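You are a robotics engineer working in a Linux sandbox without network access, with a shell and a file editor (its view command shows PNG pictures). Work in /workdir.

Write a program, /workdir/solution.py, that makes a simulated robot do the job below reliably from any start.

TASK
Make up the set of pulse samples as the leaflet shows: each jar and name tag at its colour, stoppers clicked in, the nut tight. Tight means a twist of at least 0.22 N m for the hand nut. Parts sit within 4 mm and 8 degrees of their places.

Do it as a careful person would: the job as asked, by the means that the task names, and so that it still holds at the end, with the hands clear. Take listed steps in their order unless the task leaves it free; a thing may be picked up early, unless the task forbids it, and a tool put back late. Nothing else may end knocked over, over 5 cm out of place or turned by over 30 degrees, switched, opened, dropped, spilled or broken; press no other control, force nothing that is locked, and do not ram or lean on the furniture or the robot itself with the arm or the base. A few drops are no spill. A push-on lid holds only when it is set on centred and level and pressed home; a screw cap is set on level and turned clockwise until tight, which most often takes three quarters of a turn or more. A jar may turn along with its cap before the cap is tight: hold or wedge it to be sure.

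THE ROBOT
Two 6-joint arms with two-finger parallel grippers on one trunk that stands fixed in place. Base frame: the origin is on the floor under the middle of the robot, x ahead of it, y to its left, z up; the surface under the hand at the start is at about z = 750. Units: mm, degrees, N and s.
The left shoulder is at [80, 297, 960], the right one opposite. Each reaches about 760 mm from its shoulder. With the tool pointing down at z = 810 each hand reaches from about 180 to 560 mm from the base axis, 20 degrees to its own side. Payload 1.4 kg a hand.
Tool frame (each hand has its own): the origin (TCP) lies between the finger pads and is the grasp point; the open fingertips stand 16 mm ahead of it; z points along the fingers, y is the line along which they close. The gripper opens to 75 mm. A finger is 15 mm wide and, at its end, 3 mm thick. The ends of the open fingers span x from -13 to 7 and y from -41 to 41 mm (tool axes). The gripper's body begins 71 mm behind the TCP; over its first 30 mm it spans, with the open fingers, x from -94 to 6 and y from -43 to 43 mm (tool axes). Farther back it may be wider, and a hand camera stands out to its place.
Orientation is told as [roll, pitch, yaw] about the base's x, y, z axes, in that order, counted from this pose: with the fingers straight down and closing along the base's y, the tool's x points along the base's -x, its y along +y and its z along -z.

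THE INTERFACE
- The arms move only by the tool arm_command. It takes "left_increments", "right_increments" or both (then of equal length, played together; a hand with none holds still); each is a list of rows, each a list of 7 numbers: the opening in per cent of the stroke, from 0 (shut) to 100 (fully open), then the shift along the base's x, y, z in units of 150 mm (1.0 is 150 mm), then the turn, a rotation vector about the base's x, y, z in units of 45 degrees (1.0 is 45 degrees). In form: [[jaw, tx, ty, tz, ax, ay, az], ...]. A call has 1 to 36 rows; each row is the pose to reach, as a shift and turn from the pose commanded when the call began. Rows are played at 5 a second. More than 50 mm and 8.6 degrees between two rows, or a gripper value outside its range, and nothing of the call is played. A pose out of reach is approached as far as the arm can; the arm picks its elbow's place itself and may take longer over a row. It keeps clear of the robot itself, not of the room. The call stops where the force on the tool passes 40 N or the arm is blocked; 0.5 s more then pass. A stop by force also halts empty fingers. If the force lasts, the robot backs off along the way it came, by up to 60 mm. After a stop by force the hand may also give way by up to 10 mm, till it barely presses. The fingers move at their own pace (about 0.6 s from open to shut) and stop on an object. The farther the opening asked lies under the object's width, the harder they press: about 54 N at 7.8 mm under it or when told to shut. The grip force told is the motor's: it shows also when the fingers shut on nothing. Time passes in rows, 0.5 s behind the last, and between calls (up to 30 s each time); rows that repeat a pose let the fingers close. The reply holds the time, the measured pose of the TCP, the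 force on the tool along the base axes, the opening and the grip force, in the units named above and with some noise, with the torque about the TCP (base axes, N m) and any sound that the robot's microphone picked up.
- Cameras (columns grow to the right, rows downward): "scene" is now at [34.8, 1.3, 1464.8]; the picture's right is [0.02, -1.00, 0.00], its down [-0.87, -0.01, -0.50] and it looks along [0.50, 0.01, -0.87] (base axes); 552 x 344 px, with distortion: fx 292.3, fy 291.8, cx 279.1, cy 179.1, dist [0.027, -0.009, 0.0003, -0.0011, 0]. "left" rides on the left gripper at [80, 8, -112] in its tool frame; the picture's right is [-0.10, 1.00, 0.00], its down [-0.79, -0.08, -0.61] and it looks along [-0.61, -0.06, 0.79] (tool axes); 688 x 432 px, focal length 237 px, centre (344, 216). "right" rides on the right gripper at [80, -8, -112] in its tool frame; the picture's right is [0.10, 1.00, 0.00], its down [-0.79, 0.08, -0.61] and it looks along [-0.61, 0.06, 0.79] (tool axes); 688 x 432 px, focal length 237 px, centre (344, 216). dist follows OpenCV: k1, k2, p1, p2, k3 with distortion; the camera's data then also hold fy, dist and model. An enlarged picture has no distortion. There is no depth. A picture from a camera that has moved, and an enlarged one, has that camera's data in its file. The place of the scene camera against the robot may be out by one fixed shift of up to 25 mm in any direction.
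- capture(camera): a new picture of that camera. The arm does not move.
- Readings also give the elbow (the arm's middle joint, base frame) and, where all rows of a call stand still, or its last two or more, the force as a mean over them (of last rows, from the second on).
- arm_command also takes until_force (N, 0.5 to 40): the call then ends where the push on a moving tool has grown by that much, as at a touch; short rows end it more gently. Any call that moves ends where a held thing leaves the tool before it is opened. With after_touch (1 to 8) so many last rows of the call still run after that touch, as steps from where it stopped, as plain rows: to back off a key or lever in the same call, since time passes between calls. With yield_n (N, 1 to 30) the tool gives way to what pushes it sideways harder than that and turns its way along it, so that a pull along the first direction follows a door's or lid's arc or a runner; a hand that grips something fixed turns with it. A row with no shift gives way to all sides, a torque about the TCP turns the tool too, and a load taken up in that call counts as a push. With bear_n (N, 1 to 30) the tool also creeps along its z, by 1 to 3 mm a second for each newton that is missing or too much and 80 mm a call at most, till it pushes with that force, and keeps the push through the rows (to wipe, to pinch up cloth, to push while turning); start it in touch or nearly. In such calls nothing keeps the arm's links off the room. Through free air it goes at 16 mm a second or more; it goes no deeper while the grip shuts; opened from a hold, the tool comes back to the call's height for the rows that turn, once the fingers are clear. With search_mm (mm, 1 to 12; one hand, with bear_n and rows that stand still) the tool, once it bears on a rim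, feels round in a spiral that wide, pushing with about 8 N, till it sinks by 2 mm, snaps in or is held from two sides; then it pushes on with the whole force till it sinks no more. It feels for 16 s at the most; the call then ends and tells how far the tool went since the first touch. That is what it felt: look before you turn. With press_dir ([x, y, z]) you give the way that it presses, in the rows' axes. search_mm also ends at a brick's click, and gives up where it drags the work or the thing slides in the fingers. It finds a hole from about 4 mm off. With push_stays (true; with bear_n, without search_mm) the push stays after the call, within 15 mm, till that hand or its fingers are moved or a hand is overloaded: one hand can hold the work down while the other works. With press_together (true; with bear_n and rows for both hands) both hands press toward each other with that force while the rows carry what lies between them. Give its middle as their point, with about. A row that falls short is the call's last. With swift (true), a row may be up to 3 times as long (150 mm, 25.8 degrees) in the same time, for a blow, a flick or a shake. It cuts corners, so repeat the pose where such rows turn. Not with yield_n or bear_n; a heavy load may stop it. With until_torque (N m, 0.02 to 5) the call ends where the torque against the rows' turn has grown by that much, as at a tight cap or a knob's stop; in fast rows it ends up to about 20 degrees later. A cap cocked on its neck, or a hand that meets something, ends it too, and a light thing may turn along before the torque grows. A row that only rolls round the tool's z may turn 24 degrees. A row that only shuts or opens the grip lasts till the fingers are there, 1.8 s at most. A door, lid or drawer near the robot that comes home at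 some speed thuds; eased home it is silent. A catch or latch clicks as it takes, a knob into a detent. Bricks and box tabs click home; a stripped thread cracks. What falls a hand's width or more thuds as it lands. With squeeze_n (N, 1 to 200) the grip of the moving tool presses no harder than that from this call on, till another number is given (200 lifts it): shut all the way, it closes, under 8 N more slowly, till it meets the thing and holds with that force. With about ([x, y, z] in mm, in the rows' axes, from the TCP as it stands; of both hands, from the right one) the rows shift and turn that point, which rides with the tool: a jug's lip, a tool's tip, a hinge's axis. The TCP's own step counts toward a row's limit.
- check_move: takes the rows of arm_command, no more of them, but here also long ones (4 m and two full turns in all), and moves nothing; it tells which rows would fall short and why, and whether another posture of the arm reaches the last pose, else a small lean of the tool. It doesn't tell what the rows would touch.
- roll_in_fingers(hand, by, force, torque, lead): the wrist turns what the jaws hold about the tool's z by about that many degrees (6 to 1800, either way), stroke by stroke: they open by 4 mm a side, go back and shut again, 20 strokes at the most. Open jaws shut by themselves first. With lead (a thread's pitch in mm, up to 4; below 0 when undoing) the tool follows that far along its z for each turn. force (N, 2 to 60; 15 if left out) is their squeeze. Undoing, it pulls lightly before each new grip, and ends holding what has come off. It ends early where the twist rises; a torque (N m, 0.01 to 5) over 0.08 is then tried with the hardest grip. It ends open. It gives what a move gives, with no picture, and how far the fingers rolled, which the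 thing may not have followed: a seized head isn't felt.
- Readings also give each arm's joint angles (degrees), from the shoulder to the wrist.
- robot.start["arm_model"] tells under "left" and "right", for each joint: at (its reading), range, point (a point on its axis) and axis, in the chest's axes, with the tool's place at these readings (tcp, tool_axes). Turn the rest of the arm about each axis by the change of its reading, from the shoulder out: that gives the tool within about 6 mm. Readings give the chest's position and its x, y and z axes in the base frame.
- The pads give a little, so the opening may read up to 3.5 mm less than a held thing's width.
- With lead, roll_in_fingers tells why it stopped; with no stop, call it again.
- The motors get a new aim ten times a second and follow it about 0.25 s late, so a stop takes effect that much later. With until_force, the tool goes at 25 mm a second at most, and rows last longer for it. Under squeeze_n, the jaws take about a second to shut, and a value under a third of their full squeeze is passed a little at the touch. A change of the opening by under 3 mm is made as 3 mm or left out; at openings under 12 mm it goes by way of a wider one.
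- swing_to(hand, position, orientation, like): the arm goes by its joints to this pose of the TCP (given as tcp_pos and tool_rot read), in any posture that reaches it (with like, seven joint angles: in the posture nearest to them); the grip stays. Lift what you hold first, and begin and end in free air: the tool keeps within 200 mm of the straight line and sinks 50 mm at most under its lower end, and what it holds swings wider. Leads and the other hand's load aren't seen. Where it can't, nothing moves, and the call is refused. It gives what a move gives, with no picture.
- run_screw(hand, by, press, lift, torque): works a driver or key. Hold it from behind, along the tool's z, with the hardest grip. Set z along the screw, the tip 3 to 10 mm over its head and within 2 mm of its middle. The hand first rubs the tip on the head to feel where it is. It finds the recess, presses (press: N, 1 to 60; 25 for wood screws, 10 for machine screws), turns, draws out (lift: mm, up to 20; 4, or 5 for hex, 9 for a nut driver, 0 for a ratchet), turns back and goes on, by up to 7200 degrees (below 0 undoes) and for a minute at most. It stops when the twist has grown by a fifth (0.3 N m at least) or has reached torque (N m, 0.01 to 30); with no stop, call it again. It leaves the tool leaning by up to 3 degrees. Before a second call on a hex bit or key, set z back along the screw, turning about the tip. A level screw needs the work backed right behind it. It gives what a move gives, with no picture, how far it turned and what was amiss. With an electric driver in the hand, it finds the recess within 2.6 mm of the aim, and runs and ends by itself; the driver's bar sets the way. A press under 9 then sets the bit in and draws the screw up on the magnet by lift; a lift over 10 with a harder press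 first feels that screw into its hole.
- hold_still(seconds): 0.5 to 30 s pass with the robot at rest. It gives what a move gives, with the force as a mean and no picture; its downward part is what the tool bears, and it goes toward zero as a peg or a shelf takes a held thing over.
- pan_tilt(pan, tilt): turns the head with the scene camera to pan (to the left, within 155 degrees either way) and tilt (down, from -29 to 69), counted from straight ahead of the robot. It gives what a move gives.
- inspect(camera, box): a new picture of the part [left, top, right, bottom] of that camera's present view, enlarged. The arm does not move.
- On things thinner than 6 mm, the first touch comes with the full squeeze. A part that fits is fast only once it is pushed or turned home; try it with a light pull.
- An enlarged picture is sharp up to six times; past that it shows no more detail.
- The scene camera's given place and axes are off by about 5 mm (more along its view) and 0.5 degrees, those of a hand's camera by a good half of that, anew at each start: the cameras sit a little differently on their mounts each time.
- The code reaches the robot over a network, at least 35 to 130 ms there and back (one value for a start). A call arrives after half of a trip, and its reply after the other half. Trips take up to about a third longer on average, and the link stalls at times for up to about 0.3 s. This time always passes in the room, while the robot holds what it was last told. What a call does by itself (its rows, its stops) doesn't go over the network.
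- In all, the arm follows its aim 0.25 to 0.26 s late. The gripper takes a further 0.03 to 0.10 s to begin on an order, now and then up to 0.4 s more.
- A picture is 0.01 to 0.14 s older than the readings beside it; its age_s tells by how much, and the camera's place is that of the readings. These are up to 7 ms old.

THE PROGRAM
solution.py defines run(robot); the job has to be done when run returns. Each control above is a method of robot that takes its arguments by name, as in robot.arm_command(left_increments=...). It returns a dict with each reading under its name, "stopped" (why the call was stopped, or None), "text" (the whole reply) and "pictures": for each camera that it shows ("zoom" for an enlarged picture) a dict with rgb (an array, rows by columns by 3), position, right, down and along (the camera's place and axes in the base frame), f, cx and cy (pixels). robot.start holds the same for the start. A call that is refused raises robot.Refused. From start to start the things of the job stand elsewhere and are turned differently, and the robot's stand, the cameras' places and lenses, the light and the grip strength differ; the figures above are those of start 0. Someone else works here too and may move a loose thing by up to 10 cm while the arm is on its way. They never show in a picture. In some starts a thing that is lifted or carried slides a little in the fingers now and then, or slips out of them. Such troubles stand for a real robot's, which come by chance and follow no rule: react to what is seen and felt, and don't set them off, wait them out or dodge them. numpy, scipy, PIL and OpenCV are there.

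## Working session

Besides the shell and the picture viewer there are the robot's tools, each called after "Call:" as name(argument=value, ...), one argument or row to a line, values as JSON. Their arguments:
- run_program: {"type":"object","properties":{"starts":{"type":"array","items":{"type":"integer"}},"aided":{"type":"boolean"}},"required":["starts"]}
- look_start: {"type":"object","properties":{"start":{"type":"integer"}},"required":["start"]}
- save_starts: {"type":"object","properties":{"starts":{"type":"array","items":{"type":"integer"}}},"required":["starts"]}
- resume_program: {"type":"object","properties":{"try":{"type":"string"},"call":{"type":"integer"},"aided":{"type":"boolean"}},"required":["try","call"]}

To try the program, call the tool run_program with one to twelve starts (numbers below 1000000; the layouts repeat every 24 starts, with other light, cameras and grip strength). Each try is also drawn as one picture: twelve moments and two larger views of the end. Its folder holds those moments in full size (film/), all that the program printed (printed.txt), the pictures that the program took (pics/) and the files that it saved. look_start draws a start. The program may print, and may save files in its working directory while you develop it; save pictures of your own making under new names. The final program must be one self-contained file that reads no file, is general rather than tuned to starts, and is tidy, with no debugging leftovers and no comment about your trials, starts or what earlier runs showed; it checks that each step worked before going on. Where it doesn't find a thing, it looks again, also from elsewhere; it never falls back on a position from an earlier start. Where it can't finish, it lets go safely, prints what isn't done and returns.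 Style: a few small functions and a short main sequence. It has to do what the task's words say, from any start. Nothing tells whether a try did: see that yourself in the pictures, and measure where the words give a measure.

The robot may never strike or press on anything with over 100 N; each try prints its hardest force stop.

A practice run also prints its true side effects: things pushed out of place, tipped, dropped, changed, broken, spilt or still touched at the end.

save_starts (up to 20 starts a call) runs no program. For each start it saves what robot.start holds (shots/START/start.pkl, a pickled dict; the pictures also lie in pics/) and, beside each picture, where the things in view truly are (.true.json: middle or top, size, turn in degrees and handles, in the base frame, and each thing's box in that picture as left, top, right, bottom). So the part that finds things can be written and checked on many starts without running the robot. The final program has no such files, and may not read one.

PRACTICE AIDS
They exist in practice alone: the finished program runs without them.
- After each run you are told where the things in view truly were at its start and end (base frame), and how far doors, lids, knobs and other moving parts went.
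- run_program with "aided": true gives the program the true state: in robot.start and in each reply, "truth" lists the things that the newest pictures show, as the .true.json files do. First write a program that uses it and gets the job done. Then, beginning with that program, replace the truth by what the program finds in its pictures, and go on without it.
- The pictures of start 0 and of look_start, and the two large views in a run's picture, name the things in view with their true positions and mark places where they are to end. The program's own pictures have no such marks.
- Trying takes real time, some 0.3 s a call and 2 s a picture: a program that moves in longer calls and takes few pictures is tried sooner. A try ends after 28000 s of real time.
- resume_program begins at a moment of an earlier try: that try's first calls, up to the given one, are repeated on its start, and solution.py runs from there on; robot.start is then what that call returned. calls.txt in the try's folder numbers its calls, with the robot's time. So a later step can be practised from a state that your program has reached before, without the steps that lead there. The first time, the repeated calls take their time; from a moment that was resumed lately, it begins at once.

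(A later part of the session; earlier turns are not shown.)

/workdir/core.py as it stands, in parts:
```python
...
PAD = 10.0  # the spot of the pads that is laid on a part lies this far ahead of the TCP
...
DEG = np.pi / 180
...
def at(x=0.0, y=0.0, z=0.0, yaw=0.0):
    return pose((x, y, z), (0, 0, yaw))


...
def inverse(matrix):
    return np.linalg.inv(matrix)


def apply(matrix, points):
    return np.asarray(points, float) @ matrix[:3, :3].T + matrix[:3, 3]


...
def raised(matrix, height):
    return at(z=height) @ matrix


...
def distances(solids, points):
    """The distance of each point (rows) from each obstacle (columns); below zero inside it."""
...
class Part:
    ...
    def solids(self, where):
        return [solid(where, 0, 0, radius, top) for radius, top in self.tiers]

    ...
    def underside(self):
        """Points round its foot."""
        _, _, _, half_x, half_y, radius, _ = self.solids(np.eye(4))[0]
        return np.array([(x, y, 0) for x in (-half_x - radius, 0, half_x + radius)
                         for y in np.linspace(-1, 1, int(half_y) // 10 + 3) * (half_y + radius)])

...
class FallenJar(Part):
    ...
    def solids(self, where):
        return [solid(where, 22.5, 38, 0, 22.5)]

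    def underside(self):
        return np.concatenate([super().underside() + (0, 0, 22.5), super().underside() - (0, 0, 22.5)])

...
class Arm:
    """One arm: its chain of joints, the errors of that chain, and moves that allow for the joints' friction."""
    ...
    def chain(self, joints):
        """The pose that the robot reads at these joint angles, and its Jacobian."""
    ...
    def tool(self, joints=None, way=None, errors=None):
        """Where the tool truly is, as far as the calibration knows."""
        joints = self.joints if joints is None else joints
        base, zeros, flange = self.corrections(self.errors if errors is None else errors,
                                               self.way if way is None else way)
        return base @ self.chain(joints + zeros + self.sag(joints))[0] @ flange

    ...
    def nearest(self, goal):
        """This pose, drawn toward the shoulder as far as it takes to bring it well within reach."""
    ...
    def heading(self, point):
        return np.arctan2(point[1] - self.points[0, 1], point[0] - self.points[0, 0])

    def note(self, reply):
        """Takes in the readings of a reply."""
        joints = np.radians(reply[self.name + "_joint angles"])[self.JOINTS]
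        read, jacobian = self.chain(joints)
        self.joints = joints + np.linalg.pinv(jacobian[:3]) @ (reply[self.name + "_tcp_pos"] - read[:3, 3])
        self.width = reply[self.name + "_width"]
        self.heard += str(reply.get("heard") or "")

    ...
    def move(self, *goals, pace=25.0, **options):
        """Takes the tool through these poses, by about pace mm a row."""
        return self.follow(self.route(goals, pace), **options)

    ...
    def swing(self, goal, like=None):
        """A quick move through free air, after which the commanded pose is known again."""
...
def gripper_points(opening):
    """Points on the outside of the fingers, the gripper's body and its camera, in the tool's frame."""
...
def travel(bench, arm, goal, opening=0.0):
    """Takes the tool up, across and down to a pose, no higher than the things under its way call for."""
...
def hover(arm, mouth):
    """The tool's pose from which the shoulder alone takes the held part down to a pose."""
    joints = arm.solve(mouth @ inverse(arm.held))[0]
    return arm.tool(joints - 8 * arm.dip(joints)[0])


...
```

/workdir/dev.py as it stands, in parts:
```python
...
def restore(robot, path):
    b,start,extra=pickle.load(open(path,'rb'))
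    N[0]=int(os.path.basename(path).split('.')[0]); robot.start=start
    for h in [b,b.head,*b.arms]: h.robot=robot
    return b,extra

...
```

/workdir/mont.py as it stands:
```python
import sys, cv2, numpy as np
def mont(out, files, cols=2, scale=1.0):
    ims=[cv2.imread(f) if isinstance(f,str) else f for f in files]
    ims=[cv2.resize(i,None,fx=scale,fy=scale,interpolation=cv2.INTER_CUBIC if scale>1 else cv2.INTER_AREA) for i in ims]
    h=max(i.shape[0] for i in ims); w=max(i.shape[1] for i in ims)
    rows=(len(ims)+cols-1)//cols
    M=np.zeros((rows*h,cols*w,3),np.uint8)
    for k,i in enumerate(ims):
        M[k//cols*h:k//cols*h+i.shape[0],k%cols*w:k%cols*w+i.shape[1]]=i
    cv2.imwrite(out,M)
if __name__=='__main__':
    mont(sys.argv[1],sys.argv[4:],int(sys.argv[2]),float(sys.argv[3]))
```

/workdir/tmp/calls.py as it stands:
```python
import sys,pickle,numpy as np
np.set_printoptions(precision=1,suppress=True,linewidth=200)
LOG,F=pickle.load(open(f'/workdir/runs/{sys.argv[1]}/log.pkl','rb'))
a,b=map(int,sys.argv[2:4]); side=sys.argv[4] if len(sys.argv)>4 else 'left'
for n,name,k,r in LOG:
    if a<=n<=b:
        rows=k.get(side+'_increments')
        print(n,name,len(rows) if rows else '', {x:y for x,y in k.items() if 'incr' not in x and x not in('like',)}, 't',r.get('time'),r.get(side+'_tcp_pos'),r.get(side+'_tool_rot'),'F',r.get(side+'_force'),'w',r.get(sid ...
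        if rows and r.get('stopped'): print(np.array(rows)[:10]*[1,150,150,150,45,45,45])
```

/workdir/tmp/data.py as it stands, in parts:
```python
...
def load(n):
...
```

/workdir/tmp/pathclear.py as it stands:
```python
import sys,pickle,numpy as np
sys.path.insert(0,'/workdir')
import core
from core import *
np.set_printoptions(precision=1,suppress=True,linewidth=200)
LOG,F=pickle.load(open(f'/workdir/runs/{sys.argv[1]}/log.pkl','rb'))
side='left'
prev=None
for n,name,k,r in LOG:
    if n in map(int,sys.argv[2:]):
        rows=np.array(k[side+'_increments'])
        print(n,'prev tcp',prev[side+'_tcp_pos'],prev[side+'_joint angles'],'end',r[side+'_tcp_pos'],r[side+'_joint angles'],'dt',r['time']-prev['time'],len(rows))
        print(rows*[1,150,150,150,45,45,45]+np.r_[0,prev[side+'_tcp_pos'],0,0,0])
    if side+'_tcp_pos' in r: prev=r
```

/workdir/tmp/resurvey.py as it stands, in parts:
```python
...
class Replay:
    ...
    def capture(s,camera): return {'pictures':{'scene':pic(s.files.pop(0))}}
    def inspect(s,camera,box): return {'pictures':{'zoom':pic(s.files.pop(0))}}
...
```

View /workdir/tmp/v.png

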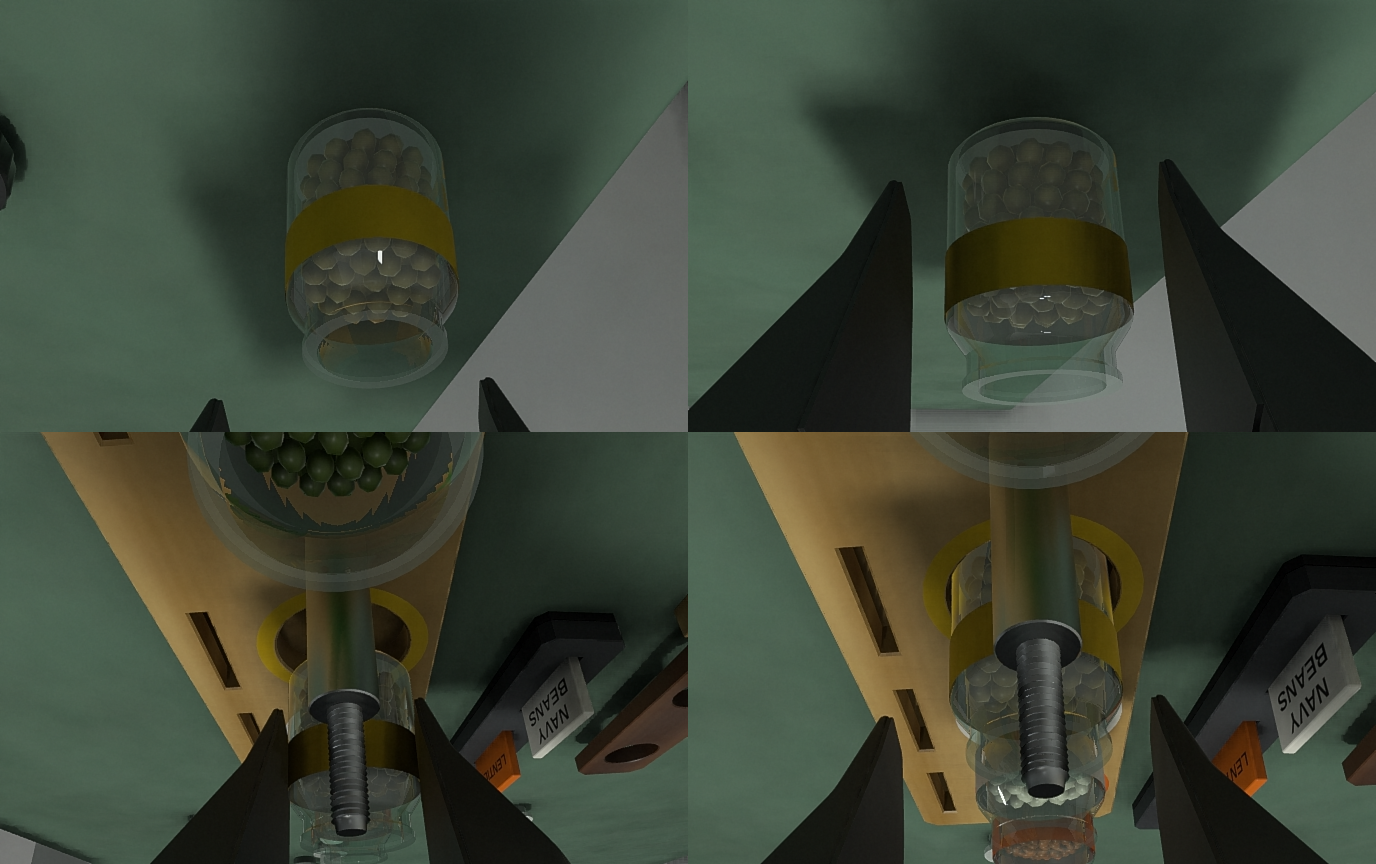

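```bash
cd /workdir && ls runs/039_start206/ck; cat > solution.py <<'E'
import sys; sys.path.insert(0,'/workdir')
import dev, core
from dev import *
@guarded
def run(robot):
    st=robot.start
    b,_=restore(robot,'/workdir/runs/039_start206/ck/197.pkl')
    arm=b.arms[0]; arm.note(st); y=b.jars[3]
    reply=robot.hold_still(seconds=1); arm.note(reply)
    print('settled',reply['left_tcp_pos'],reply['left_tool_rot'],arm.tool()[:3,3])
    arm.swing(arm.tool(),arm.joints)
    arm.jaw=0; arm.part=y
    arm.held=inverse(arm.tool())@at(*(arm.tool()@at(z=PAD))[:2,3],arm.tool()[2,3]-33,arm.heading(arm.tool()[:3,3]))
    goal=b.tray@y.home; goal=at(*goal[:3,3],arm.heading(goal[:3,3]))
    route=core.Arm.route
    def spy(self,goals,pace):
        p=route(self,goals,pace); pts=np.r_[gripper_points(45),apply(arm.held,y.underside())]
        for j in p: print(self.tool(j)[:3,3].round(), 'black',distances(np.array(b.jars[0].solids(b.jars[0].pose)),apply(self.tool(j),pts)).min().round())
        return p
    core.Arm.route=spy
    travel(b,arm,hover(arm,raised(goal,12)))
    robot.inspect(camera="scene", box=[170,70,370,195])
E
```

```text
128.pkl
147.pkl
178.pkl
197.pkl
217.pkl
62.pkl
94.pkl
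```

Call:
resume_program(
  try="035_start206",
  call=194,
)

```text
start 206: the program ran to its end; ended at 403 s after 5 calls; force stops 0; side effects: sample yellow is still touched; sample stand is still touched; picture: runs/041_start206/film.png
truly, at the start (base frame, mm): black sample jar middle [523.0, 353.0, 781.0], turned 178.0 degrees; black name tag middle [553.0, 35.0, 772.0], turned -85.0 degrees; red sample jar middle [401.0, 264.0, 781.0], turned 145.0 degrees; red name tag middle [533.0, -248.0, 772.0], turned -98.0 degrees; green sample jar middle [572.0, 283.0, 781.0], turned 166.0 degrees; green name tag middle [548.0, 101.0, 772.0], turned -85.0 degrees; yellow sample jar middle [604.0, 495.0, 781.0], turned 165.0 degrees; yellow name tag middle [543.0, 166.0, 772.0], turned -85.0 degrees; white sample jar middle [281.0, 294.0, 781.0], turned 68.0 degrees; white name tag middle [552.0, -117.0, 772.0], turned -98.0 degrees; orange sample jar middle [376.0, 336.0, 781.0], turned -178.0 degrees; orange name tag middle [543.0, -183.0, 772.0], turned -98.0 degrees; keeper bar middle [619.0, 3.0, 769.0], turned -90.0 degrees; small stopper middle [330.0, -325.0, 765.0], turned 122.0 degrees; small stopper middle [304.0, -521.0, 765.0], turned -43.0 degrees; small stopper middle [441.0, -317.0, 765.0], turned -25.0 degrees
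truly, at the end (base frame, mm): black sample jar middle [461.0, 158.0, 789.0], turned 176.0 degrees; black name tag middle [553.0, 35.0, 772.0], turned -85.0 degrees; red sample jar middle [460.0, 94.0, 789.0], turned 126.0 degrees; red name tag middle [533.0, -248.0, 772.0], turned -98.0 degrees; green sample jar middle [473.0, 16.0, 794.0], turned 82.0 degrees; green name tag middle [548.0, 101.0, 772.0], turned -85.0 degrees; yellow sample jar middle [465.0, -89.0, 807.0], turned 102.0 degrees; white sample jar middle [460.0, -137.0, 789.0], turned 50.0 degrees; orange sample jar middle [460.0, -205.0, 789.0], turned 86.0 degrees; orange name tag middle [543.0, -183.0, 772.0], turned -98.0 degrees; keeper bar middle [619.0, 3.0, 769.0], turned -90.0 degrees; small stopper middle [330.0, -325.0, 765.0], turned 122.0 degrees; small stopper middle [304.0, -521.0, 765.0], turned -43.0 degrees; small stopper middle [441.0, -317.0, 765.0], turned -25.0 degrees; small stopper middle [395.0, -509.0, 765.0], turned 79.0 degrees; small stopper middle [601.0, -351.0, 765.0], turned -131.0 degrees
settled [601.3, 486.0, 786.2] [0.7, -20.2, 17.8] [599.04 497.65 792.34]
[594. 496. 804.] black 239.0
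[588. 494. 825.] black 237.0
[582. 492. 850.] black 235.0
[576. 489. 875.] black 234.0
[571. 487. 897.] black 232.0
[567. 486. 911.] black 231.0
[567. 486. 911.] black 231.0
[567. 486. 911.] black 231.0
[565. 473. 911.] black 222.0
[562. 457. 911.] black 211.0
[558. 438. 911.] black 199.0
[555. 418. 911.] black 186.0
[550. 395. 911.] black 168.0
[546. 370. 911.] black 147.0
[541. 343. 911.] black 127.0
[536. 315. 911.] black 111.0
[530. 285. 911.] black 88.0
[525. 255. 911.] black 63.0
[519. 224. 911.] black 58.0
[513. 193. 911.] black 58.0
[508. 162. 911.] black 57.0
[502. 132. 911.] black 57.0
[497. 102. 911.] black 57.0
[492.  74. 911.] black 57.0
[487.  47. 911.] black 69.0
[482.  22. 911.] black 91.0
[478.  -1. 911.] black 110.0
[474. -21. 911.] black 123.0
[471. -40. 911.] black 134.0
[468. -56. 911.] black 142.0
[465. -69. 911.] black 142.0
[465. -69. 911.] black 142.0
[465. -69. 911.] black 142.0
[465. -69. 896.] black 134.0
[465. -69. 874.] black 128.0
[465. -69. 848.] black 126.0
[465. -69. 826.] black 126.0
[465. -69. 811.] black 126.0
real 19s calls 202
```

```bash
cd /workdir && ls runs/041_start206/pics runs/041_start206/film; python3 tmp/calls.py 041_start206 190 210; cat runs/041_start206/log.txt; python3 tmp/pathclear.py 041_start206 200 201
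```

```text
runs/041_start206/film:
00_389s.png
01_389s.png
02_389s.png
03_389s.png
04_389s.png
05_389s.png
06_403s.png
07_403s.png
08_403s.png
09_403s.png
10_403s.png
11_403s.png

runs/041_start206/pics:
236_zoom.json
236_zoom.png
198 hold_still  {'seconds': 1} t 392.3 [601.3, 486.0, 786.2] [0.7, -20.2, 17.8] F [5.0, 1.0, 4.4] w 42.2 g 60.0  
199 swing_to  {'hand': 'left', 'position': [601.2996102995862, 485.9998550820874, 786.2000058617439], 'orientation': [0.7283346478160265, -20.15075947364083, 17.824792666531227]} t 393.1 [599.3, 485.5, 783.8] [0.7, -19.7, 17.8] F [-6.9, -2.2, -1.0] w 42.2 g 59.7  
200 arm_command 36 {} t 401.2 [452.2, -52.6, 861.4] [0.1, -20.0, -44.9] F [-9.9, 7.3, -2.7] w 42.2 g 59.9  
201 arm_command 7 {} t 403.2 [456.6, -58.8, 808.9] [0.0, -20.9, -44.9] F [0.8, -1.2, 1.9] w 42.2 g 59.3  
202 inspect  {'camera': 'scene', 'box': [170, 70, 370, 195]} t None None None F None w None g None  
200 prev tcp [599.3, 485.5, 783.8] [-18.8, 78.6, 0.0, 22.3, 59.4, 90.4, -0.9] end [452.2, -52.6, 861.4] [41.9, 54.4, 0.0, 51.8, 53.8, 89.0, -2.8] dt 8.099999999999966 36
[[  0.  600.6 486.9 811.7   0.6  -1.8   0. ]
 [  0.  588.3 482.9 831.2   0.1  -0.3   0. ]
 [  0.  581.2 480.9 856.1   0.1  -0.3  -0. ]
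 [  0.  579.5 480.7 889.7   0.6  -1.9  -0.1]
 [  0.  573.2 478.8 910.5   0.6  -1.9  -0.1]
 [  0.  569.  477.6 924.4   0.6  -1.9  -0.1]
 [  0.  569.  477.6 924.4   0.6  -1.9  -0.1]
 [  0.  569.  477.6 924.4   0.6  -1.9  -0.1]
 [  0.  569.8 459.3 916.9   0.1  -1.9  -2.8]
 [  0.  566.2 443.9 916.5   0.1  -2.   -4.6]
 [  0.  562.  426.1 916.2   0.   -2.   -6.6]
 [  0.  557.4 406.1 915.8  -0.1  -2.   -9. ]
 [  0.  552.3 384.1 915.5  -0.1  -2.1 -11.6]
 [  0.  546.8 360.1 915.2  -0.2  -2.1 -14.4]
 [  0.  541.  334.6 914.9  -0.3  -2.2 -17.4]
 [  0.  535.  307.6 914.7  -0.4  -2.2 -20.6]
 [  0.  528.8 279.5 914.6  -0.6  -2.3 -23.1]
 [  0.  522.5 251.7 914.5  -0.4  -2.3 -25.6]
 [  0.  516.7 224.6 914.5   0.3  -2.3 -28.8]
 [  0.  510.6 195.1 914.7   0.2  -2.4 -32.3]
 [  0.  503.6 166.  901.4   0.1   0.2 -35.7]
 [  0.  497.8 137.2 901.6   0.2   0.1 -39.2]
 [  0.  492.3 109.1 901.7   0.2   0.  -42.5]
 [  0.  487.   82.1 901.8   0.2  -0.1 -45.7]
 [  0.  481.9  56.4 902.    0.2  -0.2 -49.3]
 [  0.  476.8  31.6 902.1   0.   -0.2 -53.2]
 [  0.  471.1   7.7 902.2  -0.8  -0.2 -56. ]
 [  0.  467.1 -12.2 902.3  -0.8  -0.2 -58.4]
 [  0.  463.5 -29.9 902.4  -0.8  -0.3 -60.4]
 [  0.  460.4 -45.1 902.5  -0.9  -0.3 -62.2]
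 [  0.  457.7 -57.8 902.6  -0.9  -0.3 -63.7]
 [  0.  457.7 -57.8 902.6  -0.9  -0.3 -63.7]
 [  0.  457.7 -57.8 902.6  -0.9  -0.3 -63.7]
 [  0.  460.4 -60.3 904.7  -1.4  -3.1 -63.7]
 [  0.  460.8 -60.7 882.2  -1.4  -3.1 -63.5]
 [  0.  459.6 -59.6 857.3  -1.1  -1.7 -63.4]]
201 prev tcp [452.2, -52.6, 861.4] [41.9, 54.4, 0.0, 51.8, 53.8, 89.0, -2.8] end [456.6, -58.8, 808.9] [42.0, 57.9, 0.0, 57.7, 43.6, 89.0, -2.7] dt 2.0 7
[[  0.  449.9 -50.6 836.6   0.9   1.    0.1]
 [  0.  449.5 -50.3 814.2   0.9   1.    0.2]
 [  0.  449.3 -50.1 799.5   0.9   1.    0.3]
 [  0.  449.3 -50.1 799.5   0.9   1.    0.3]
 [  0.  449.3 -50.1 799.5   0.9   1.    0.3]
 [  0.  449.3 -50.1 799.5   0.9   1.    0.3]
 [  0.  449.3 -50.1 799.5   0.9   1.    0.3]]cat: runs/041_start206/log.txt: No such file or directory
```

View /workdir/runs/041_start206/film.png

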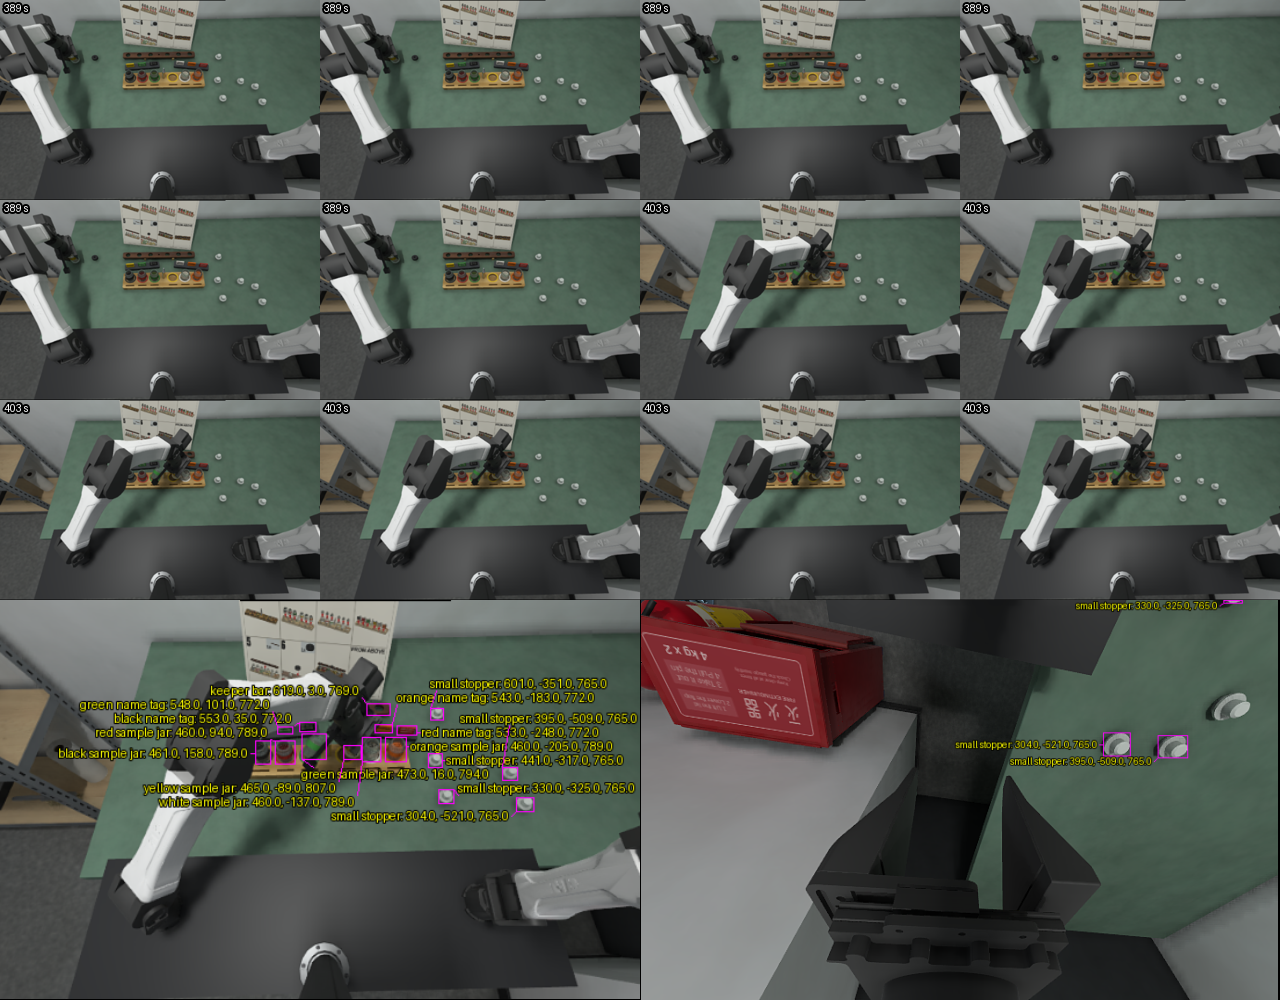

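```bash
cd /workdir && cat > solution.py <<'E'
import sys; sys.path.insert(0,'/workdir')
import dev, core
from dev import *
@guarded
def run(robot):
    st=robot.start
    b,_=restore(robot,'/workdir/runs/039_start206/ck/197.pkl')
    arm=b.arms[0]; arm.note(st); y=b.jars[3]
    reply=robot.hold_still(seconds=1); arm.note(reply)
    arm.swing(arm.tool(),arm.joints)
    arm.jaw=0; arm.part=y
    arm.held=inverse(arm.tool())@at(*(arm.tool()@at(z=PAD))[:2,3],arm.tool()[2,3]-33,arm.heading(arm.tool()[:3,3]))
    goal=b.tray@y.home; goal=at(*goal[:3,3],arm.heading(goal[:3,3]))
    g=hover(arm,raised(goal,12))
    arm.move(arm.nearest(raised(arm.tool(),985-arm.tool()[2,3])))
    print(arm.tool()[:3,3])
    arm.move(arm.nearest(raised(g,985-g[2,3])))
    print(arm.tool()[:3,3])
    robot.hold_still(seconds=2)
    robot.inspect(camera="scene", box=[170,70,370,195])
E
```

```text
(no output)
```

Call:
resume_program(
  try="035_start206",
  call=194,
)

```text
start 206: the program ran to its end; ended at 405 s after 6 calls; force stops 0; side effects: sample yellow is still touched; picture: runs/042_start206/film.png
truly, at the start (base frame, mm): black sample jar middle [523.0, 353.0, 781.0], turned 178.0 degrees; black name tag middle [553.0, 35.0, 772.0], turned -85.0 degrees; red sample jar middle [401.0, 264.0, 781.0], turned 145.0 degrees; red name tag middle [533.0, -248.0, 772.0], turned -98.0 degrees; green sample jar middle [572.0, 283.0, 781.0], turned 166.0 degrees; green name tag middle [548.0, 101.0, 772.0], turned -85.0 degrees; yellow sample jar middle [604.0, 495.0, 781.0], turned 165.0 degrees; yellow name tag middle [543.0, 166.0, 772.0], turned -85.0 degrees; white sample jar middle [281.0, 294.0, 781.0], turned 68.0 degrees; white name tag middle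 [552.0, -117.0, 772.0], turned -98.0 degrees; orange sample jar middle [376.0, 336.0, 781.0], turned -178.0 degrees; orange name tag middle [543.0, -183.0, 772.0], turned -98.0 degrees; keeper bar middle [619.0, 3.0, 769.0], turned -90.0 degrees; small stopper middle [330.0, -325.0, 765.0], turned 122.0 degrees; small stopper middle [304.0, -521.0, 765.0], turned -43.0 degrees; small stopper middle [441.0, -317.0, 765.0], turned -25.0 degrees
truly, at the end (base frame, mm): black sample jar middle [461.0, 162.0, 789.0], turned 167.0 degrees; black name tag middle [553.0, 35.0, 772.0], turned -85.0 degrees; red sample jar middle [461.0, 95.0, 789.0], turned 124.0 degrees; red name tag middle [533.0, -248.0, 772.0], turned -98.0 degrees; green sample jar middle [461.0, 30.0, 789.0], turned 90.0 degrees; green name tag middle [548.0, 101.0, 772.0], turned -85.0 degrees; yellow sample jar middle [448.0, -61.0, 978.0], turned 103.0 degrees; yellow name tag middle [543.0, 166.0, 772.0], turned -85.0 degrees; white sample jar middle [459.0, -136.0, 789.0], turned 50.0 degrees; white name tag middle [552.0, -117.0, 772.0], turned -98.0 degrees; orange sample jar middle [459.0, -203.0, 789.0], turned 86.0 degrees; orange name tag middle [543.0, -183.0, 772.0], turned -98.0 degrees; keeper bar middle [619.0, 3.0, 769.0], turned -90.0 degrees; small stopper middle [330.0, -325.0, 765.0], turned 122.0 degrees; small stopper middle [304.0, -521.0, 765.0], turned -43.0 degrees; small stopper middle [441.0, -317.0, 765.0], turned -25.0 degrees
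[527.3  470.58 989.44]
[443.32 -48.62 986.11]
real 18s calls 203
```

```bash
cd /workdir && cat > tmp/x206.py <<'E'
import sys; sys.path.insert(0,'/workdir')
import dev, core
from dev import *
def setup(robot):
    st=robot.start
    b,_=restore(robot,'/workdir/runs/039_start206/ck/197.pkl')
    arm=b.arms[0]; arm.note(st); y=b.jars[3]
    reply=robot.hold_still(seconds=1); arm.note(reply)
    arm.swing(arm.tool(),arm.joints)
    arm.jaw=0; arm.part=y
    arm.held=inverse(arm.tool())@at(*(arm.tool()@at(z=PAD))[:2,3],arm.tool()[2,3]-33,arm.heading(arm.tool()[:3,3]))
    goal=b.tray@y.home; goal=at(*goal[:3,3],arm.heading(goal[:3,3]))
    return b,arm,hover(arm,raised(goal,12))
def cut(*cuts):
    @guarded
    def run(robot):
        b,arm,g=setup(robot)
        play=core.Arm.play
        def pieces(self,commands,jaws=None,**o):
            for a,z in zip((0,)+cuts,cuts):
                r=play(self,commands[a:z],**o)
                print(z,r['time'],'cmd',self.tool(commands[z-1])[:3,3].round(),(commands[z-1]/DEG).round(1),'is',self.tool()[:3,3].round(),(self.joints/DEG).round(1),r['left_force'])
            return r
        core.Arm.play=pieces
        travel(b,arm,g)
        robot.inspect(camera="scene", box=[170,70,370,195])
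    return run
E
cat > solution.py <<'E'
import sys; sys.path.insert(0,'/workdir/tmp')
from x206 import cut
run=cut(20,22,24,26,28,30,33)
E
```

```text
(no output)
```

Call:
resume_program(
  try="035_start206",
  call=194,
)

```text
start 206: the program crashed; ended at 399 s after 4 calls; force stops 0; side effects: sample yellow is still touched; picture: runs/043_start206/film.png
truly, at the start (base frame, mm): black sample jar middle [523.0, 353.0, 781.0], turned 178.0 degrees; black name tag middle [553.0, 35.0, 772.0], turned -85.0 degrees; red sample jar middle [401.0, 264.0, 781.0], turned 145.0 degrees; red name tag middle [533.0, -248.0, 772.0], turned -98.0 degrees; green sample jar middle [572.0, 283.0, 781.0], turned 166.0 degrees; green name tag middle [548.0, 101.0, 772.0], turned -85.0 degrees; yellow sample jar middle [604.0, 495.0, 781.0], turned 165.0 degrees; yellow name tag middle [543.0, 166.0, 772.0], turned -85.0 degrees; white sample jar middle [281.0, 294.0, 781.0], turned 68.0 degrees; white name tag middle [552.0, -117.0, 772.0], turned -98.0 degrees; orange sample jar middle [376.0, 336.0, 781.0], turned -178.0 degrees; orange name tag middle [543.0, -183.0, 772.0], turned -98.0 degrees; keeper bar middle [619.0, 3.0, 769.0], turned -90.0 degrees; small stopper middle [330.0, -325.0, 765.0], turned 122.0 degrees; small stopper middle [304.0, -521.0, 765.0], turned -43.0 degrees; small stopper middle [441.0, -317.0, 765.0], turned -25.0 degrees
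truly, at the end (base frame, mm): black sample jar middle [461.0, 162.0, 789.0], turned 167.0 degrees; black name tag middle [553.0, 35.0, 772.0], turned -85.0 degrees; red sample jar middle [461.0, 95.0, 789.0], turned 124.0 degrees; red name tag middle [533.0, -248.0, 772.0], turned -98.0 degrees; green sample jar middle [461.0, 30.0, 789.0], turned 90.0 degrees; green name tag middle [548.0, 101.0, 772.0], turned -85.0 degrees; yellow sample jar middle [440.0, 206.0, 831.0], turned 130.0 degrees; yellow name tag middle [543.0, 166.0, 772.0], turned -85.0 degrees; white sample jar middle [459.0, -136.0, 789.0], turned 50.0 degrees; white name tag middle [552.0, -117.0, 772.0], turned -98.0 degrees; orange sample jar middle [459.0, -203.0, 789.0], turned 86.0 degrees; orange name tag middle [543.0, -183.0, 772.0], turned -98.0 degrees; keeper bar middle [619.0, 3.0, 769.0], turned -90.0 degrees; small stopper middle [330.0, -325.0, 765.0], turned 122.0 degrees; small stopper middle [304.0, -521.0, 765.0], turned -43.0 degrees; small stopper middle [441.0, -317.0, 765.0], turned -25.0 degrees
real 11s calls 201
Traceback (most recent call last):
  File "/workdir/dev.py", line 54, in run
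    try: job(robot)
         ~~~^^^^^^^
  File "/workdir/tmp/x206.py", line 25, in run
    travel(b,arm,g)
    ~~~~~~^^^^^^^^^
  File "/workdir/core.py", line 1271, in travel
    arm.move(*ways, goal)
    ~~~~~~~~^^^^^^^^^^^^^
  File "/workdir/core.py", line 809, in move
    return self.follow(self.route(goals, pace), **options)
           ~~~~~~~~~~~^^^^^^^^^^^^^^^^^^^^^^^^^^^^^^^^^^^^
  File "/workdir/core.py", line 784, in follow
    reply = self.play(commands + commands[-1:] * hold, **options)
  File "/workdir/tmp/x206.py", line 21, in pieces
    r=play(self,commands[a:z],**o)
  File "/workdir/core.py", line 760, in play
    raise Trouble(f"a move of the {self.name} arm fell short: {reply['stopped'] or 'out of reach'}")
core.Trouble: a move of the left arm fell short: stopped in row 20 (left hand): the arm was blocked; the commanded pose is now the measured one
```

```bash
cd /workdir && python3 tmp/calls.py 043_start206 198 205; python3 - <<'E'
import pickle
LOG,F=pickle.load(open('/workdir/runs/043_start206/log.pkl','rb'))
print(LOG[2][3]['text'])
E
```

```text
198 hold_still  {'seconds': 1} t 392.3 [601.4, 486.0, 786.3] [0.7, -20.2, 17.8] F [7.8, 1.8, -1.8] w 42.2 g 59.9  
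199 swing_to  {'hand': 'left', 'position': [601.399710409193, 485.999902877138, 786.2999681426734], 'orientation': [0.7278256162376799, -20.175250158971814, 17.821898164294588]} t 393.1 [598.9, 485.2, 781.0] [0.6, -19.5, 17.8] F [-2.6, -0.9, -0.6] w 42.2 g 59.7  
200 arm_command 20 {} t 398.3 [507.1, 196.0, 909.7] [0.2, -22.1, -15.3] F [-6.9, 1.2, -4.1] w 42.2 g 60.0  stopped in row 20 (left hand): the arm was blocked; the comm
[[  0.    0.9   1.1  25.3   0.5  -1.6   0. ]
 [  0.  -11.5  -2.8  45.4  -0.1  -0.1  -0. ]
 [  0.  -18.6  -4.9  70.9  -0.1  -0.1  -0.1]
 [  0.  -20.3  -5.  105.    0.5  -1.7  -0.1]
 [  0.  -26.6  -6.9 126.3   0.5  -1.6  -0.1]
 [  0.  -31.1  -8.2 137.5   0.3  -1.3  -0.2]
 [  0.  -31.1  -8.2 137.5   0.3  -1.3  -0.2]
 [  0.  -31.1  -8.2 137.5   0.3  -1.3  -0.2]
 [  0.  -30.  -26.5 133.1  -0.   -1.7  -2.8]
 [  0.  -33.6 -41.9 132.7  -0.1  -1.8  -4.6]]
201 swing_to  {'hand': 'left', 'position': [507.0994680100239, 196.00009392255288, 909.7000235399046], 'orientation': [0.26164941698838934, -22.042138638863012, -15.354589653199556]} t 399.1 [498.5, 198.0, 901.2] [0.2, -20.4, -15.3] F [-5.3, 1.6, -3.5] w 42.2 g 59.5  
time: 398.3
left_tcp_pos: [507.1, 196.0, 909.7]
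left_tool_rot: [0.2, -22.1, -15.3]
left_force: [-6.9, 1.2, -4.1]
left_wrist_torque: [-0.02, -0.08, 0.01]
left_width: 42.2
left_grasp_force: 60.0
left_joint angles: [13.1, 31.9, 0.0, 79.8, 46.2, 89.4, -2.1]
left_elbow: [215.8, 263.9, 1184.0]
right_tcp_pos: [27.9, -513.8, 993.7]
right_tool_rot: [-3.7, -3.2, -83.2]
right_force: [0.3, -0.1, 0.5]
right_wrist_torque: [0.0, -0.03, -0.04]
right_width: 58.9
right_grasp_force: 0.2
right_joint angles: [-94.0, -6.4, 0.0, 107.1, 75.4, 93.1, -10.8]
right_elbow: [61.1, -290.9, 1222.0]
left joints allow a turn about the tool's z of: [120.0, -120.0]
chest position: [-0.0, 0.0, 960.2]
chest axes: [[1.0, 0.0, 0.0], [0.0, 1.0, 0.0], [0.0, 0.0, 1.0]]
head pan, tilt: [-1.2, 66.6]
stops so far: 1
stopped in row 20 (left hand): the arm was blocked; the commanded pose is now the measured one
```

View /workdir/runs/043_start206/film.png

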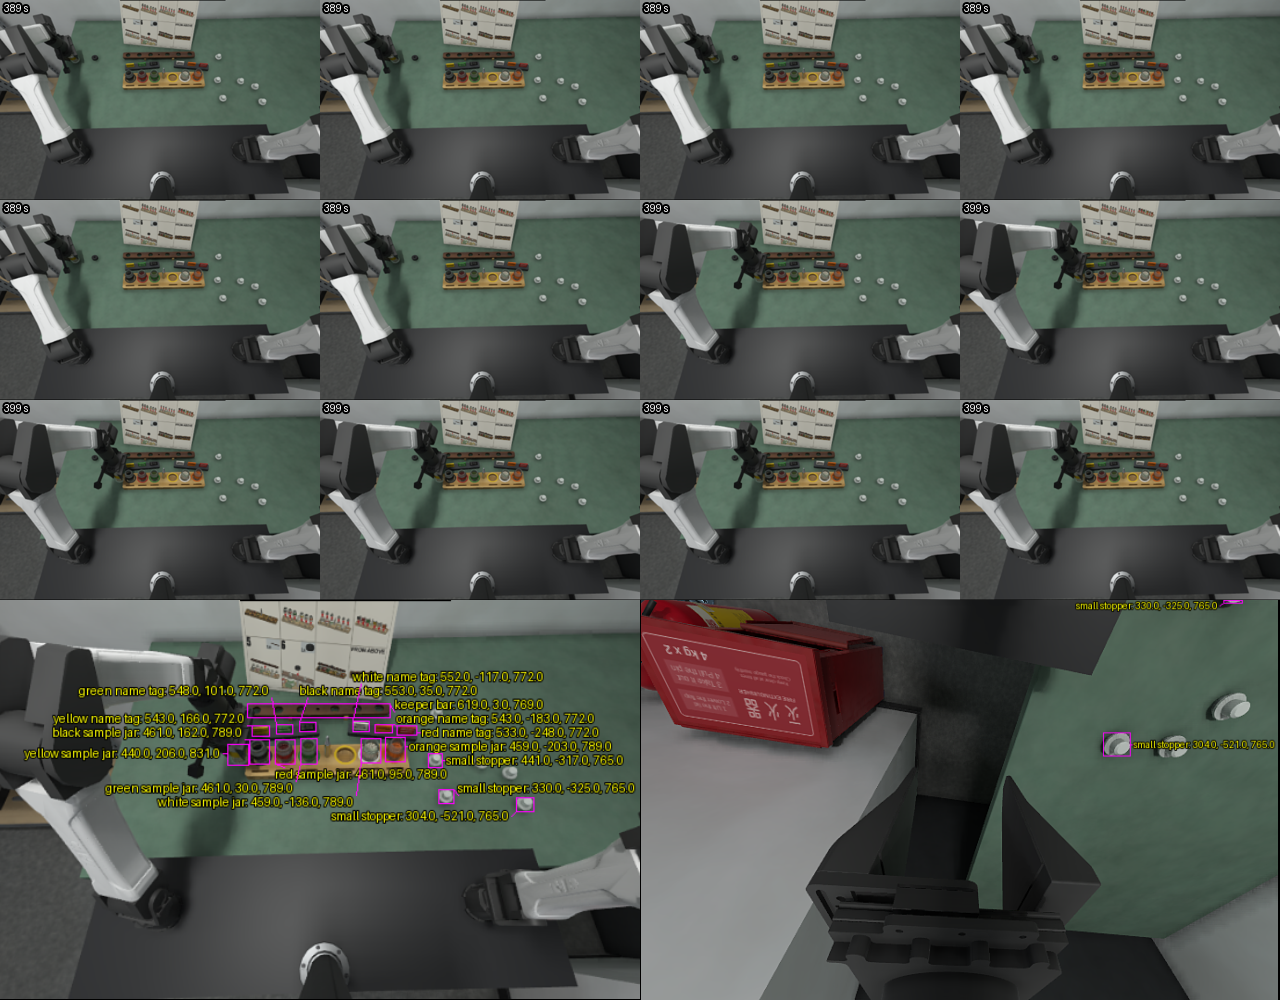

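```bash
cd /workdir && python3 - <<'E'
import pickle,numpy as np
np.set_printoptions(precision=1,suppress=True,linewidth=200)
LOG,F=pickle.load(open('/workdir/runs/043_start206/log.pkl','rb'))
print(LOG[3][2]); print(LOG[3][3]['text'])
s=pickle.load(open('/workdir/shots/14/start.pkl','rb')); print(s['arm_model']['left'])
E
```

```text
{'hand': 'left', 'position': [507.0994680100239, 196.00009392255288, 909.7000235399046], 'orientation': [0.26164941698838934, -22.042138638863012, -15.354589653199556], 'like': [13.060676360807562, 31.96841543447595, 0.0, 79.81584648181988, 46.177741542259376, 89.4142612784972, -2.1039546718376076]}
time: 399.1
left_tcp_pos: [498.5, 198.0, 901.2]
left_tool_rot: [0.2, -20.4, -15.3]
left_force: [-5.3, 1.6, -3.5]
left_wrist_torque: [0.04, 0.0, 0.0]
left_width: 42.2
left_grasp_force: 59.5
left_joint angles: [13.1, 31.8, 0.0, 81.6, 46.2, 89.4, -2.1]
left_elbow: [214.9, 264.0, 1184.0]
right_tcp_pos: [27.9, -513.9, 993.7]
right_tool_rot: [-3.7, -3.2, -83.2]
right_force: [0.5, -0.9, -0.5]
right_wrist_torque: [0.01, 0.04, -0.03]
right_width: 58.9
right_grasp_force: 0.1
right_joint angles: [-94.0, -6.4, 0.0, 107.1, 75.4, 93.1, -10.8]
right_elbow: [61.1, -290.9, 1222.0]
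chest position: [-0.0, 0.0, 960.2]
chest axes: [[1.0, 0.0, 0.0], [0.0, 1.0, 0.0], [0.0, 0.0, 1.0]]
head pan, tilt: [-1.2, 66.6]
stops so far: 1
{'at': [12.29, 7.93, 0.0, 98.68, 74.48, 89.46, 11.7], 'range': [[-148.0, 173.0], [-88.0, 118.0], [0.0, 0.0], [2.0, 175.0], [-88.0, 88.0], [2.0, 178.0], [-118.0, 118.0]], 'point': [[60.0, 300.0, -40.9], [79.5, 295.7, 0.0], [79.5, 295.7, 0.0], [115.1, 288.0, 261.5], [361.3, 234.3, 248.9], [398.5, 226.2, 174.2], [359.2, 234.5, 139.7]], 'axis': [[0.0, 0.0, -1.0], [0.2129, 0.9771, 0.0], [0.0, 0.0, 0.0], [0.2129, 0.9771, 0.0], [0.2129, 0.9771, 0.0], [0.9769, -0.2128, -0.019], [0.0206, 0.0052, 0.9998]], 'slides': [False, False, False, False, False, False, False], 'tcp': [312.5, 234.3, 9.6], 'tool_axes': [[-0.9997, 0.0103, 0.0205], [0.0102, 0.9999, -0.0054], [-0.0206, -0.0052, -0.9998]]}
```

```bash
cd /workdir && cat >> tmp/x206.py <<'E'
def watch(n):
    @guarded
    def run(robot):
        b,arm,g=setup(robot)
        def pieces(self,commands,jaws=None,**o):
            start, units = self.chain(self.aim)[0], np.repeat([150, 45 * DEG], 3)
            steps = [[0.0, *(gap(start, self.chain(j)[0]) / units).tolist()] for j in commands[:n]]
            for j in commands[:n]: print('   ',(j/DEG).round(1))
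            r=robot.arm_command(left_increments=steps)
            print('cmd',self.chain(commands[n-1])[0][:3,3],r['stopped'],r['text'].splitlines()[-1])
            for k in range(8):
                print(r['time'],r['left_tcp_pos'],r['left_joint angles'],r['left_force'],r['left_wrist_torque'])
                r=robot.hold_still(seconds=0.5)
            return {'stopped':'x'}
        core.Arm.play=pieces
        travel(b,arm,g)
    return run
E
cat > solution.py <<'E'
import sys; sys.path.insert(0,'/workdir/tmp')
from x206 import watch
run=watch(20)
E
```

```text
(no output)
```

Call:
resume_program(
  try="035_start206",
  call=194,
)

```text
start 206: the program ran to its end; ended at 407 s after 11 calls; force stops 0; side effects: sample yellow is still touched; picture: runs/044_start206/film.png
truly, at the start (base frame, mm): black sample jar middle [523.0, 353.0, 781.0], turned 178.0 degrees; black name tag middle [553.0, 35.0, 772.0], turned -85.0 degrees; red sample jar middle [401.0, 264.0, 781.0], turned 145.0 degrees; red name tag middle [533.0, -248.0, 772.0], turned -98.0 degrees; green sample jar middle [572.0, 283.0, 781.0], turned 166.0 degrees; green name tag middle [548.0, 101.0, 772.0], turned -85.0 degrees; yellow sample jar middle [604.0, 495.0, 781.0], turned 165.0 degrees; yellow name tag middle [543.0, 166.0, 772.0], turned -85.0 degrees; white sample jar middle [281.0, 294.0, 781.0], turned 68.0 degrees; white name tag middle [552.0, -117.0, 772.0], turned -98.0 degrees; orange sample jar middle [376.0, 336.0, 781.0], turned -178.0 degrees; orange name tag middle [543.0, -183.0, 772.0], turned -98.0 degrees; keeper bar middle [619.0, 3.0, 769.0], turned -90.0 degrees; small stopper middle [330.0, -325.0, 765.0], turned 122.0 degrees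; small stopper middle [304.0, -521.0, 765.0], turned -43.0 degrees; small stopper middle [441.0, -317.0, 765.0], turned -25.0 degrees
truly, at the end (base frame, mm): black sample jar middle [461.0, 162.0, 789.0], turned 167.0 degrees; black name tag middle [553.0, 35.0, 772.0], turned -85.0 degrees; red sample jar middle [461.0, 95.0, 789.0], turned 124.0 degrees; red name tag middle [533.0, -248.0, 772.0], turned -98.0 degrees; green sample jar middle [461.0, 30.0, 789.0], turned 90.0 degrees; green name tag middle [548.0, 101.0, 772.0], turned -85.0 degrees; yellow sample jar middle [525.0, 186.0, 911.0], turned 131.0 degrees; yellow name tag middle [543.0, 166.0, 772.0], turned -85.0 degrees; white sample jar middle [459.0, -136.0, 789.0], turned 50.0 degrees; white name tag middle [552.0, -117.0, 772.0], turned -98.0 degrees; orange sample jar middle [459.0, -203.0, 789.0], turned 86.0 degrees; orange name tag middle [543.0, -183.0, 772.0], turned -98.0 degrees; keeper bar middle [619.0, 3.0, 769.0], turned -90.0 degrees; small stopper middle [330.0, -325.0, 765.0], turned 122.0 degrees; small stopper middle [304.0, -521.0, 765.0], turned -43.0 degrees; small stopper middle [441.0, -317.0, 765.0], turned -25.0 degrees
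    [-18.9  74.1  25.3  58.6  90.3  -0.9]
    [-19.   69.9  28.8  60.9  90.3  -1. ]
    [-19.   66.2  30.3  63.1  90.2  -1.1]
    [-19.   63.7  27.8  66.5  90.2  -1.2]
    [-19.1  62.5  25.1  70.4  90.2  -1.2]
    [-19.1  64.6  21.5  73.9  90.2  -1.3]
    [-19.1  64.6  21.5  73.9  90.2  -1.3]
    [-19.1  64.6  21.5  73.9  90.2  -1.3]
    [-17.4  56.9  34.4  66.8  89.4  -2. ]
    [-15.9  52.8  42.2  63.1  89.2  -2.3]
    [-14.2  49.2  48.8  60.   89.1  -2.6]
    [-12.2  46.   54.6  57.4  88.9  -2.9]
    [-9.9 43.1 59.8 55.2 88.8 -3.1]
    [-7.3 40.4 64.3 53.2 88.6 -3.3]
    [-4.4 38.1 68.2 51.6 88.6 -3.4]
    [-1.2 36.2 71.5 50.2 88.5 -3.4]
    [ 2.2 34.6 74.  49.2 88.7 -2.5]
    [ 5.8 33.5 75.8 48.5 89.3 -1.6]
    [ 9.5 32.9 76.8 48.  90.2 -1.4]
    [13.2 32.8 77.  47.9 90.3 -1.2]
cmd [512.8  195.64 917.12] stopped in row 20 (left hand): the arm was blocked; the commanded pose is now the measured one stopped in row 20 (left hand): the arm was blocked; the commanded pose is now the measured one
398.3 [504.9, 196.9, 906.4] [13.1, 31.9, 0.0, 80.5, 45.9, 89.4, -2.1] [-6.6, 1.1, -4.2] [-0.02, -0.08, 0.01]
399.4 [504.5, 197.0, 906.3] [13.1, 31.9, 0.0, 80.5, 46.0, 89.4, -2.1] [-6.0, 1.3, -3.4] [0.01, -0.05, -0.02]
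400.4 [504.2, 196.9, 906.0] [13.1, 31.9, 0.0, 80.6, 46.0, 89.4, -2.1] [-6.0, 1.7, -3.4] [0.01, -0.06, -0.02]
401.5 [505.8, 196.5, 908.1] [13.1, 31.9, 0.0, 80.3, 46.0, 89.4, -2.1] [-6.4, 0.7, -3.3] [0.03, -0.04, -0.01]
402.5 [506.1, 196.4, 908.5] [13.1, 31.9, 0.0, 80.2, 46.0, 89.4, -2.1] [-5.0, 1.3, -3.3] [0.01, -0.12, 0.04]
403.6 [506.2, 196.4, 908.6] [13.1, 31.9, 0.0, 80.1, 46.0, 89.4, -2.1] [-5.0, 1.5, -3.2] [-0.03, -0.1, 0.03]
404.6 [506.3, 196.5, 908.9] [13.1, 31.9, 0.0, 80.1, 46.0, 89.4, -2.1] [-5.5, 1.6, -2.9] [-0.04, -0.05, 0.01]
405.7 [506.4, 196.4, 909.0] [13.1, 31.9, 0.0, 80.1, 46.1, 89.4, -2.1] [-5.3, 1.6, -3.0] [0.0, -0.04, 0.0]
real 22s calls 208
```

```bash
cd /workdir && cat >> tmp/x206.py <<'E'
def film(n):
    @guarded
    def run(robot):
        b,arm,g=setup(robot)
        def pieces(self,commands,jaws=None,**o):
            start, units = self.chain(self.aim)[0], np.repeat([150, 45 * DEG], 3)
            steps = [[0.0, *(gap(start, self.chain(j)[0]) / units).tolist()] for j in commands[:n]]
            r=robot.arm_command(left_increments=steps)
            print(r['stopped'],r['time'],r['left_tcp_pos'],r['left_joint angles'])
            for k in range(16):
                r=robot.capture(camera='left')
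                p=r['pictures']['left']
                print(p['position'],p['along'],[t['middle'] for t in r.get('truth',[]) if 'yellow sample' in str(t.get('name'))])
            r=robot.hold_still(seconds=0.5); print(r['time'])
            return {'stopped':'x'}
        core.Arm.play=pieces
        travel(b,arm,g)
    return run
E
cat > solution.py <<'E'
import sys; sys.path.insert(0,'/workdir/tmp')
from x206 import film
run=film(20)
E
head -c 600 shots/14/pics/000_scene.true.json
```

```text
{"time_s": 0.0, "things": [{"name": "black name tag", "centre": [553.0, 35.0, 772.0], "size": [44.0, 5.0, 36.0], "yaw": -85.0, "tilt": 0, "foot_top_z": [754.0, 790.0], "box": [243, 147, 255, 155]}, {"name": "red sample jar", "centre": [401.0, 264.0, 781.0], "size": [45.0, 45.0, 62.0], "yaw": 145.0, "tilt": 0, "foot_top_z": [750.0, 812.0], "box": [176, 187, 195, 203]}, {"name": "red name tag", "centre": [533.0, -248.0, 772.0], "size": [44.0, 5.0, 36.0], "yaw": -98.0, "tilt": 0, "foot_top_z": [754.0, 790.0], "box": [316, 144, 329, 149]}, {"name": "green sample jar", "centre": [572.0, 283.0, 781.
```

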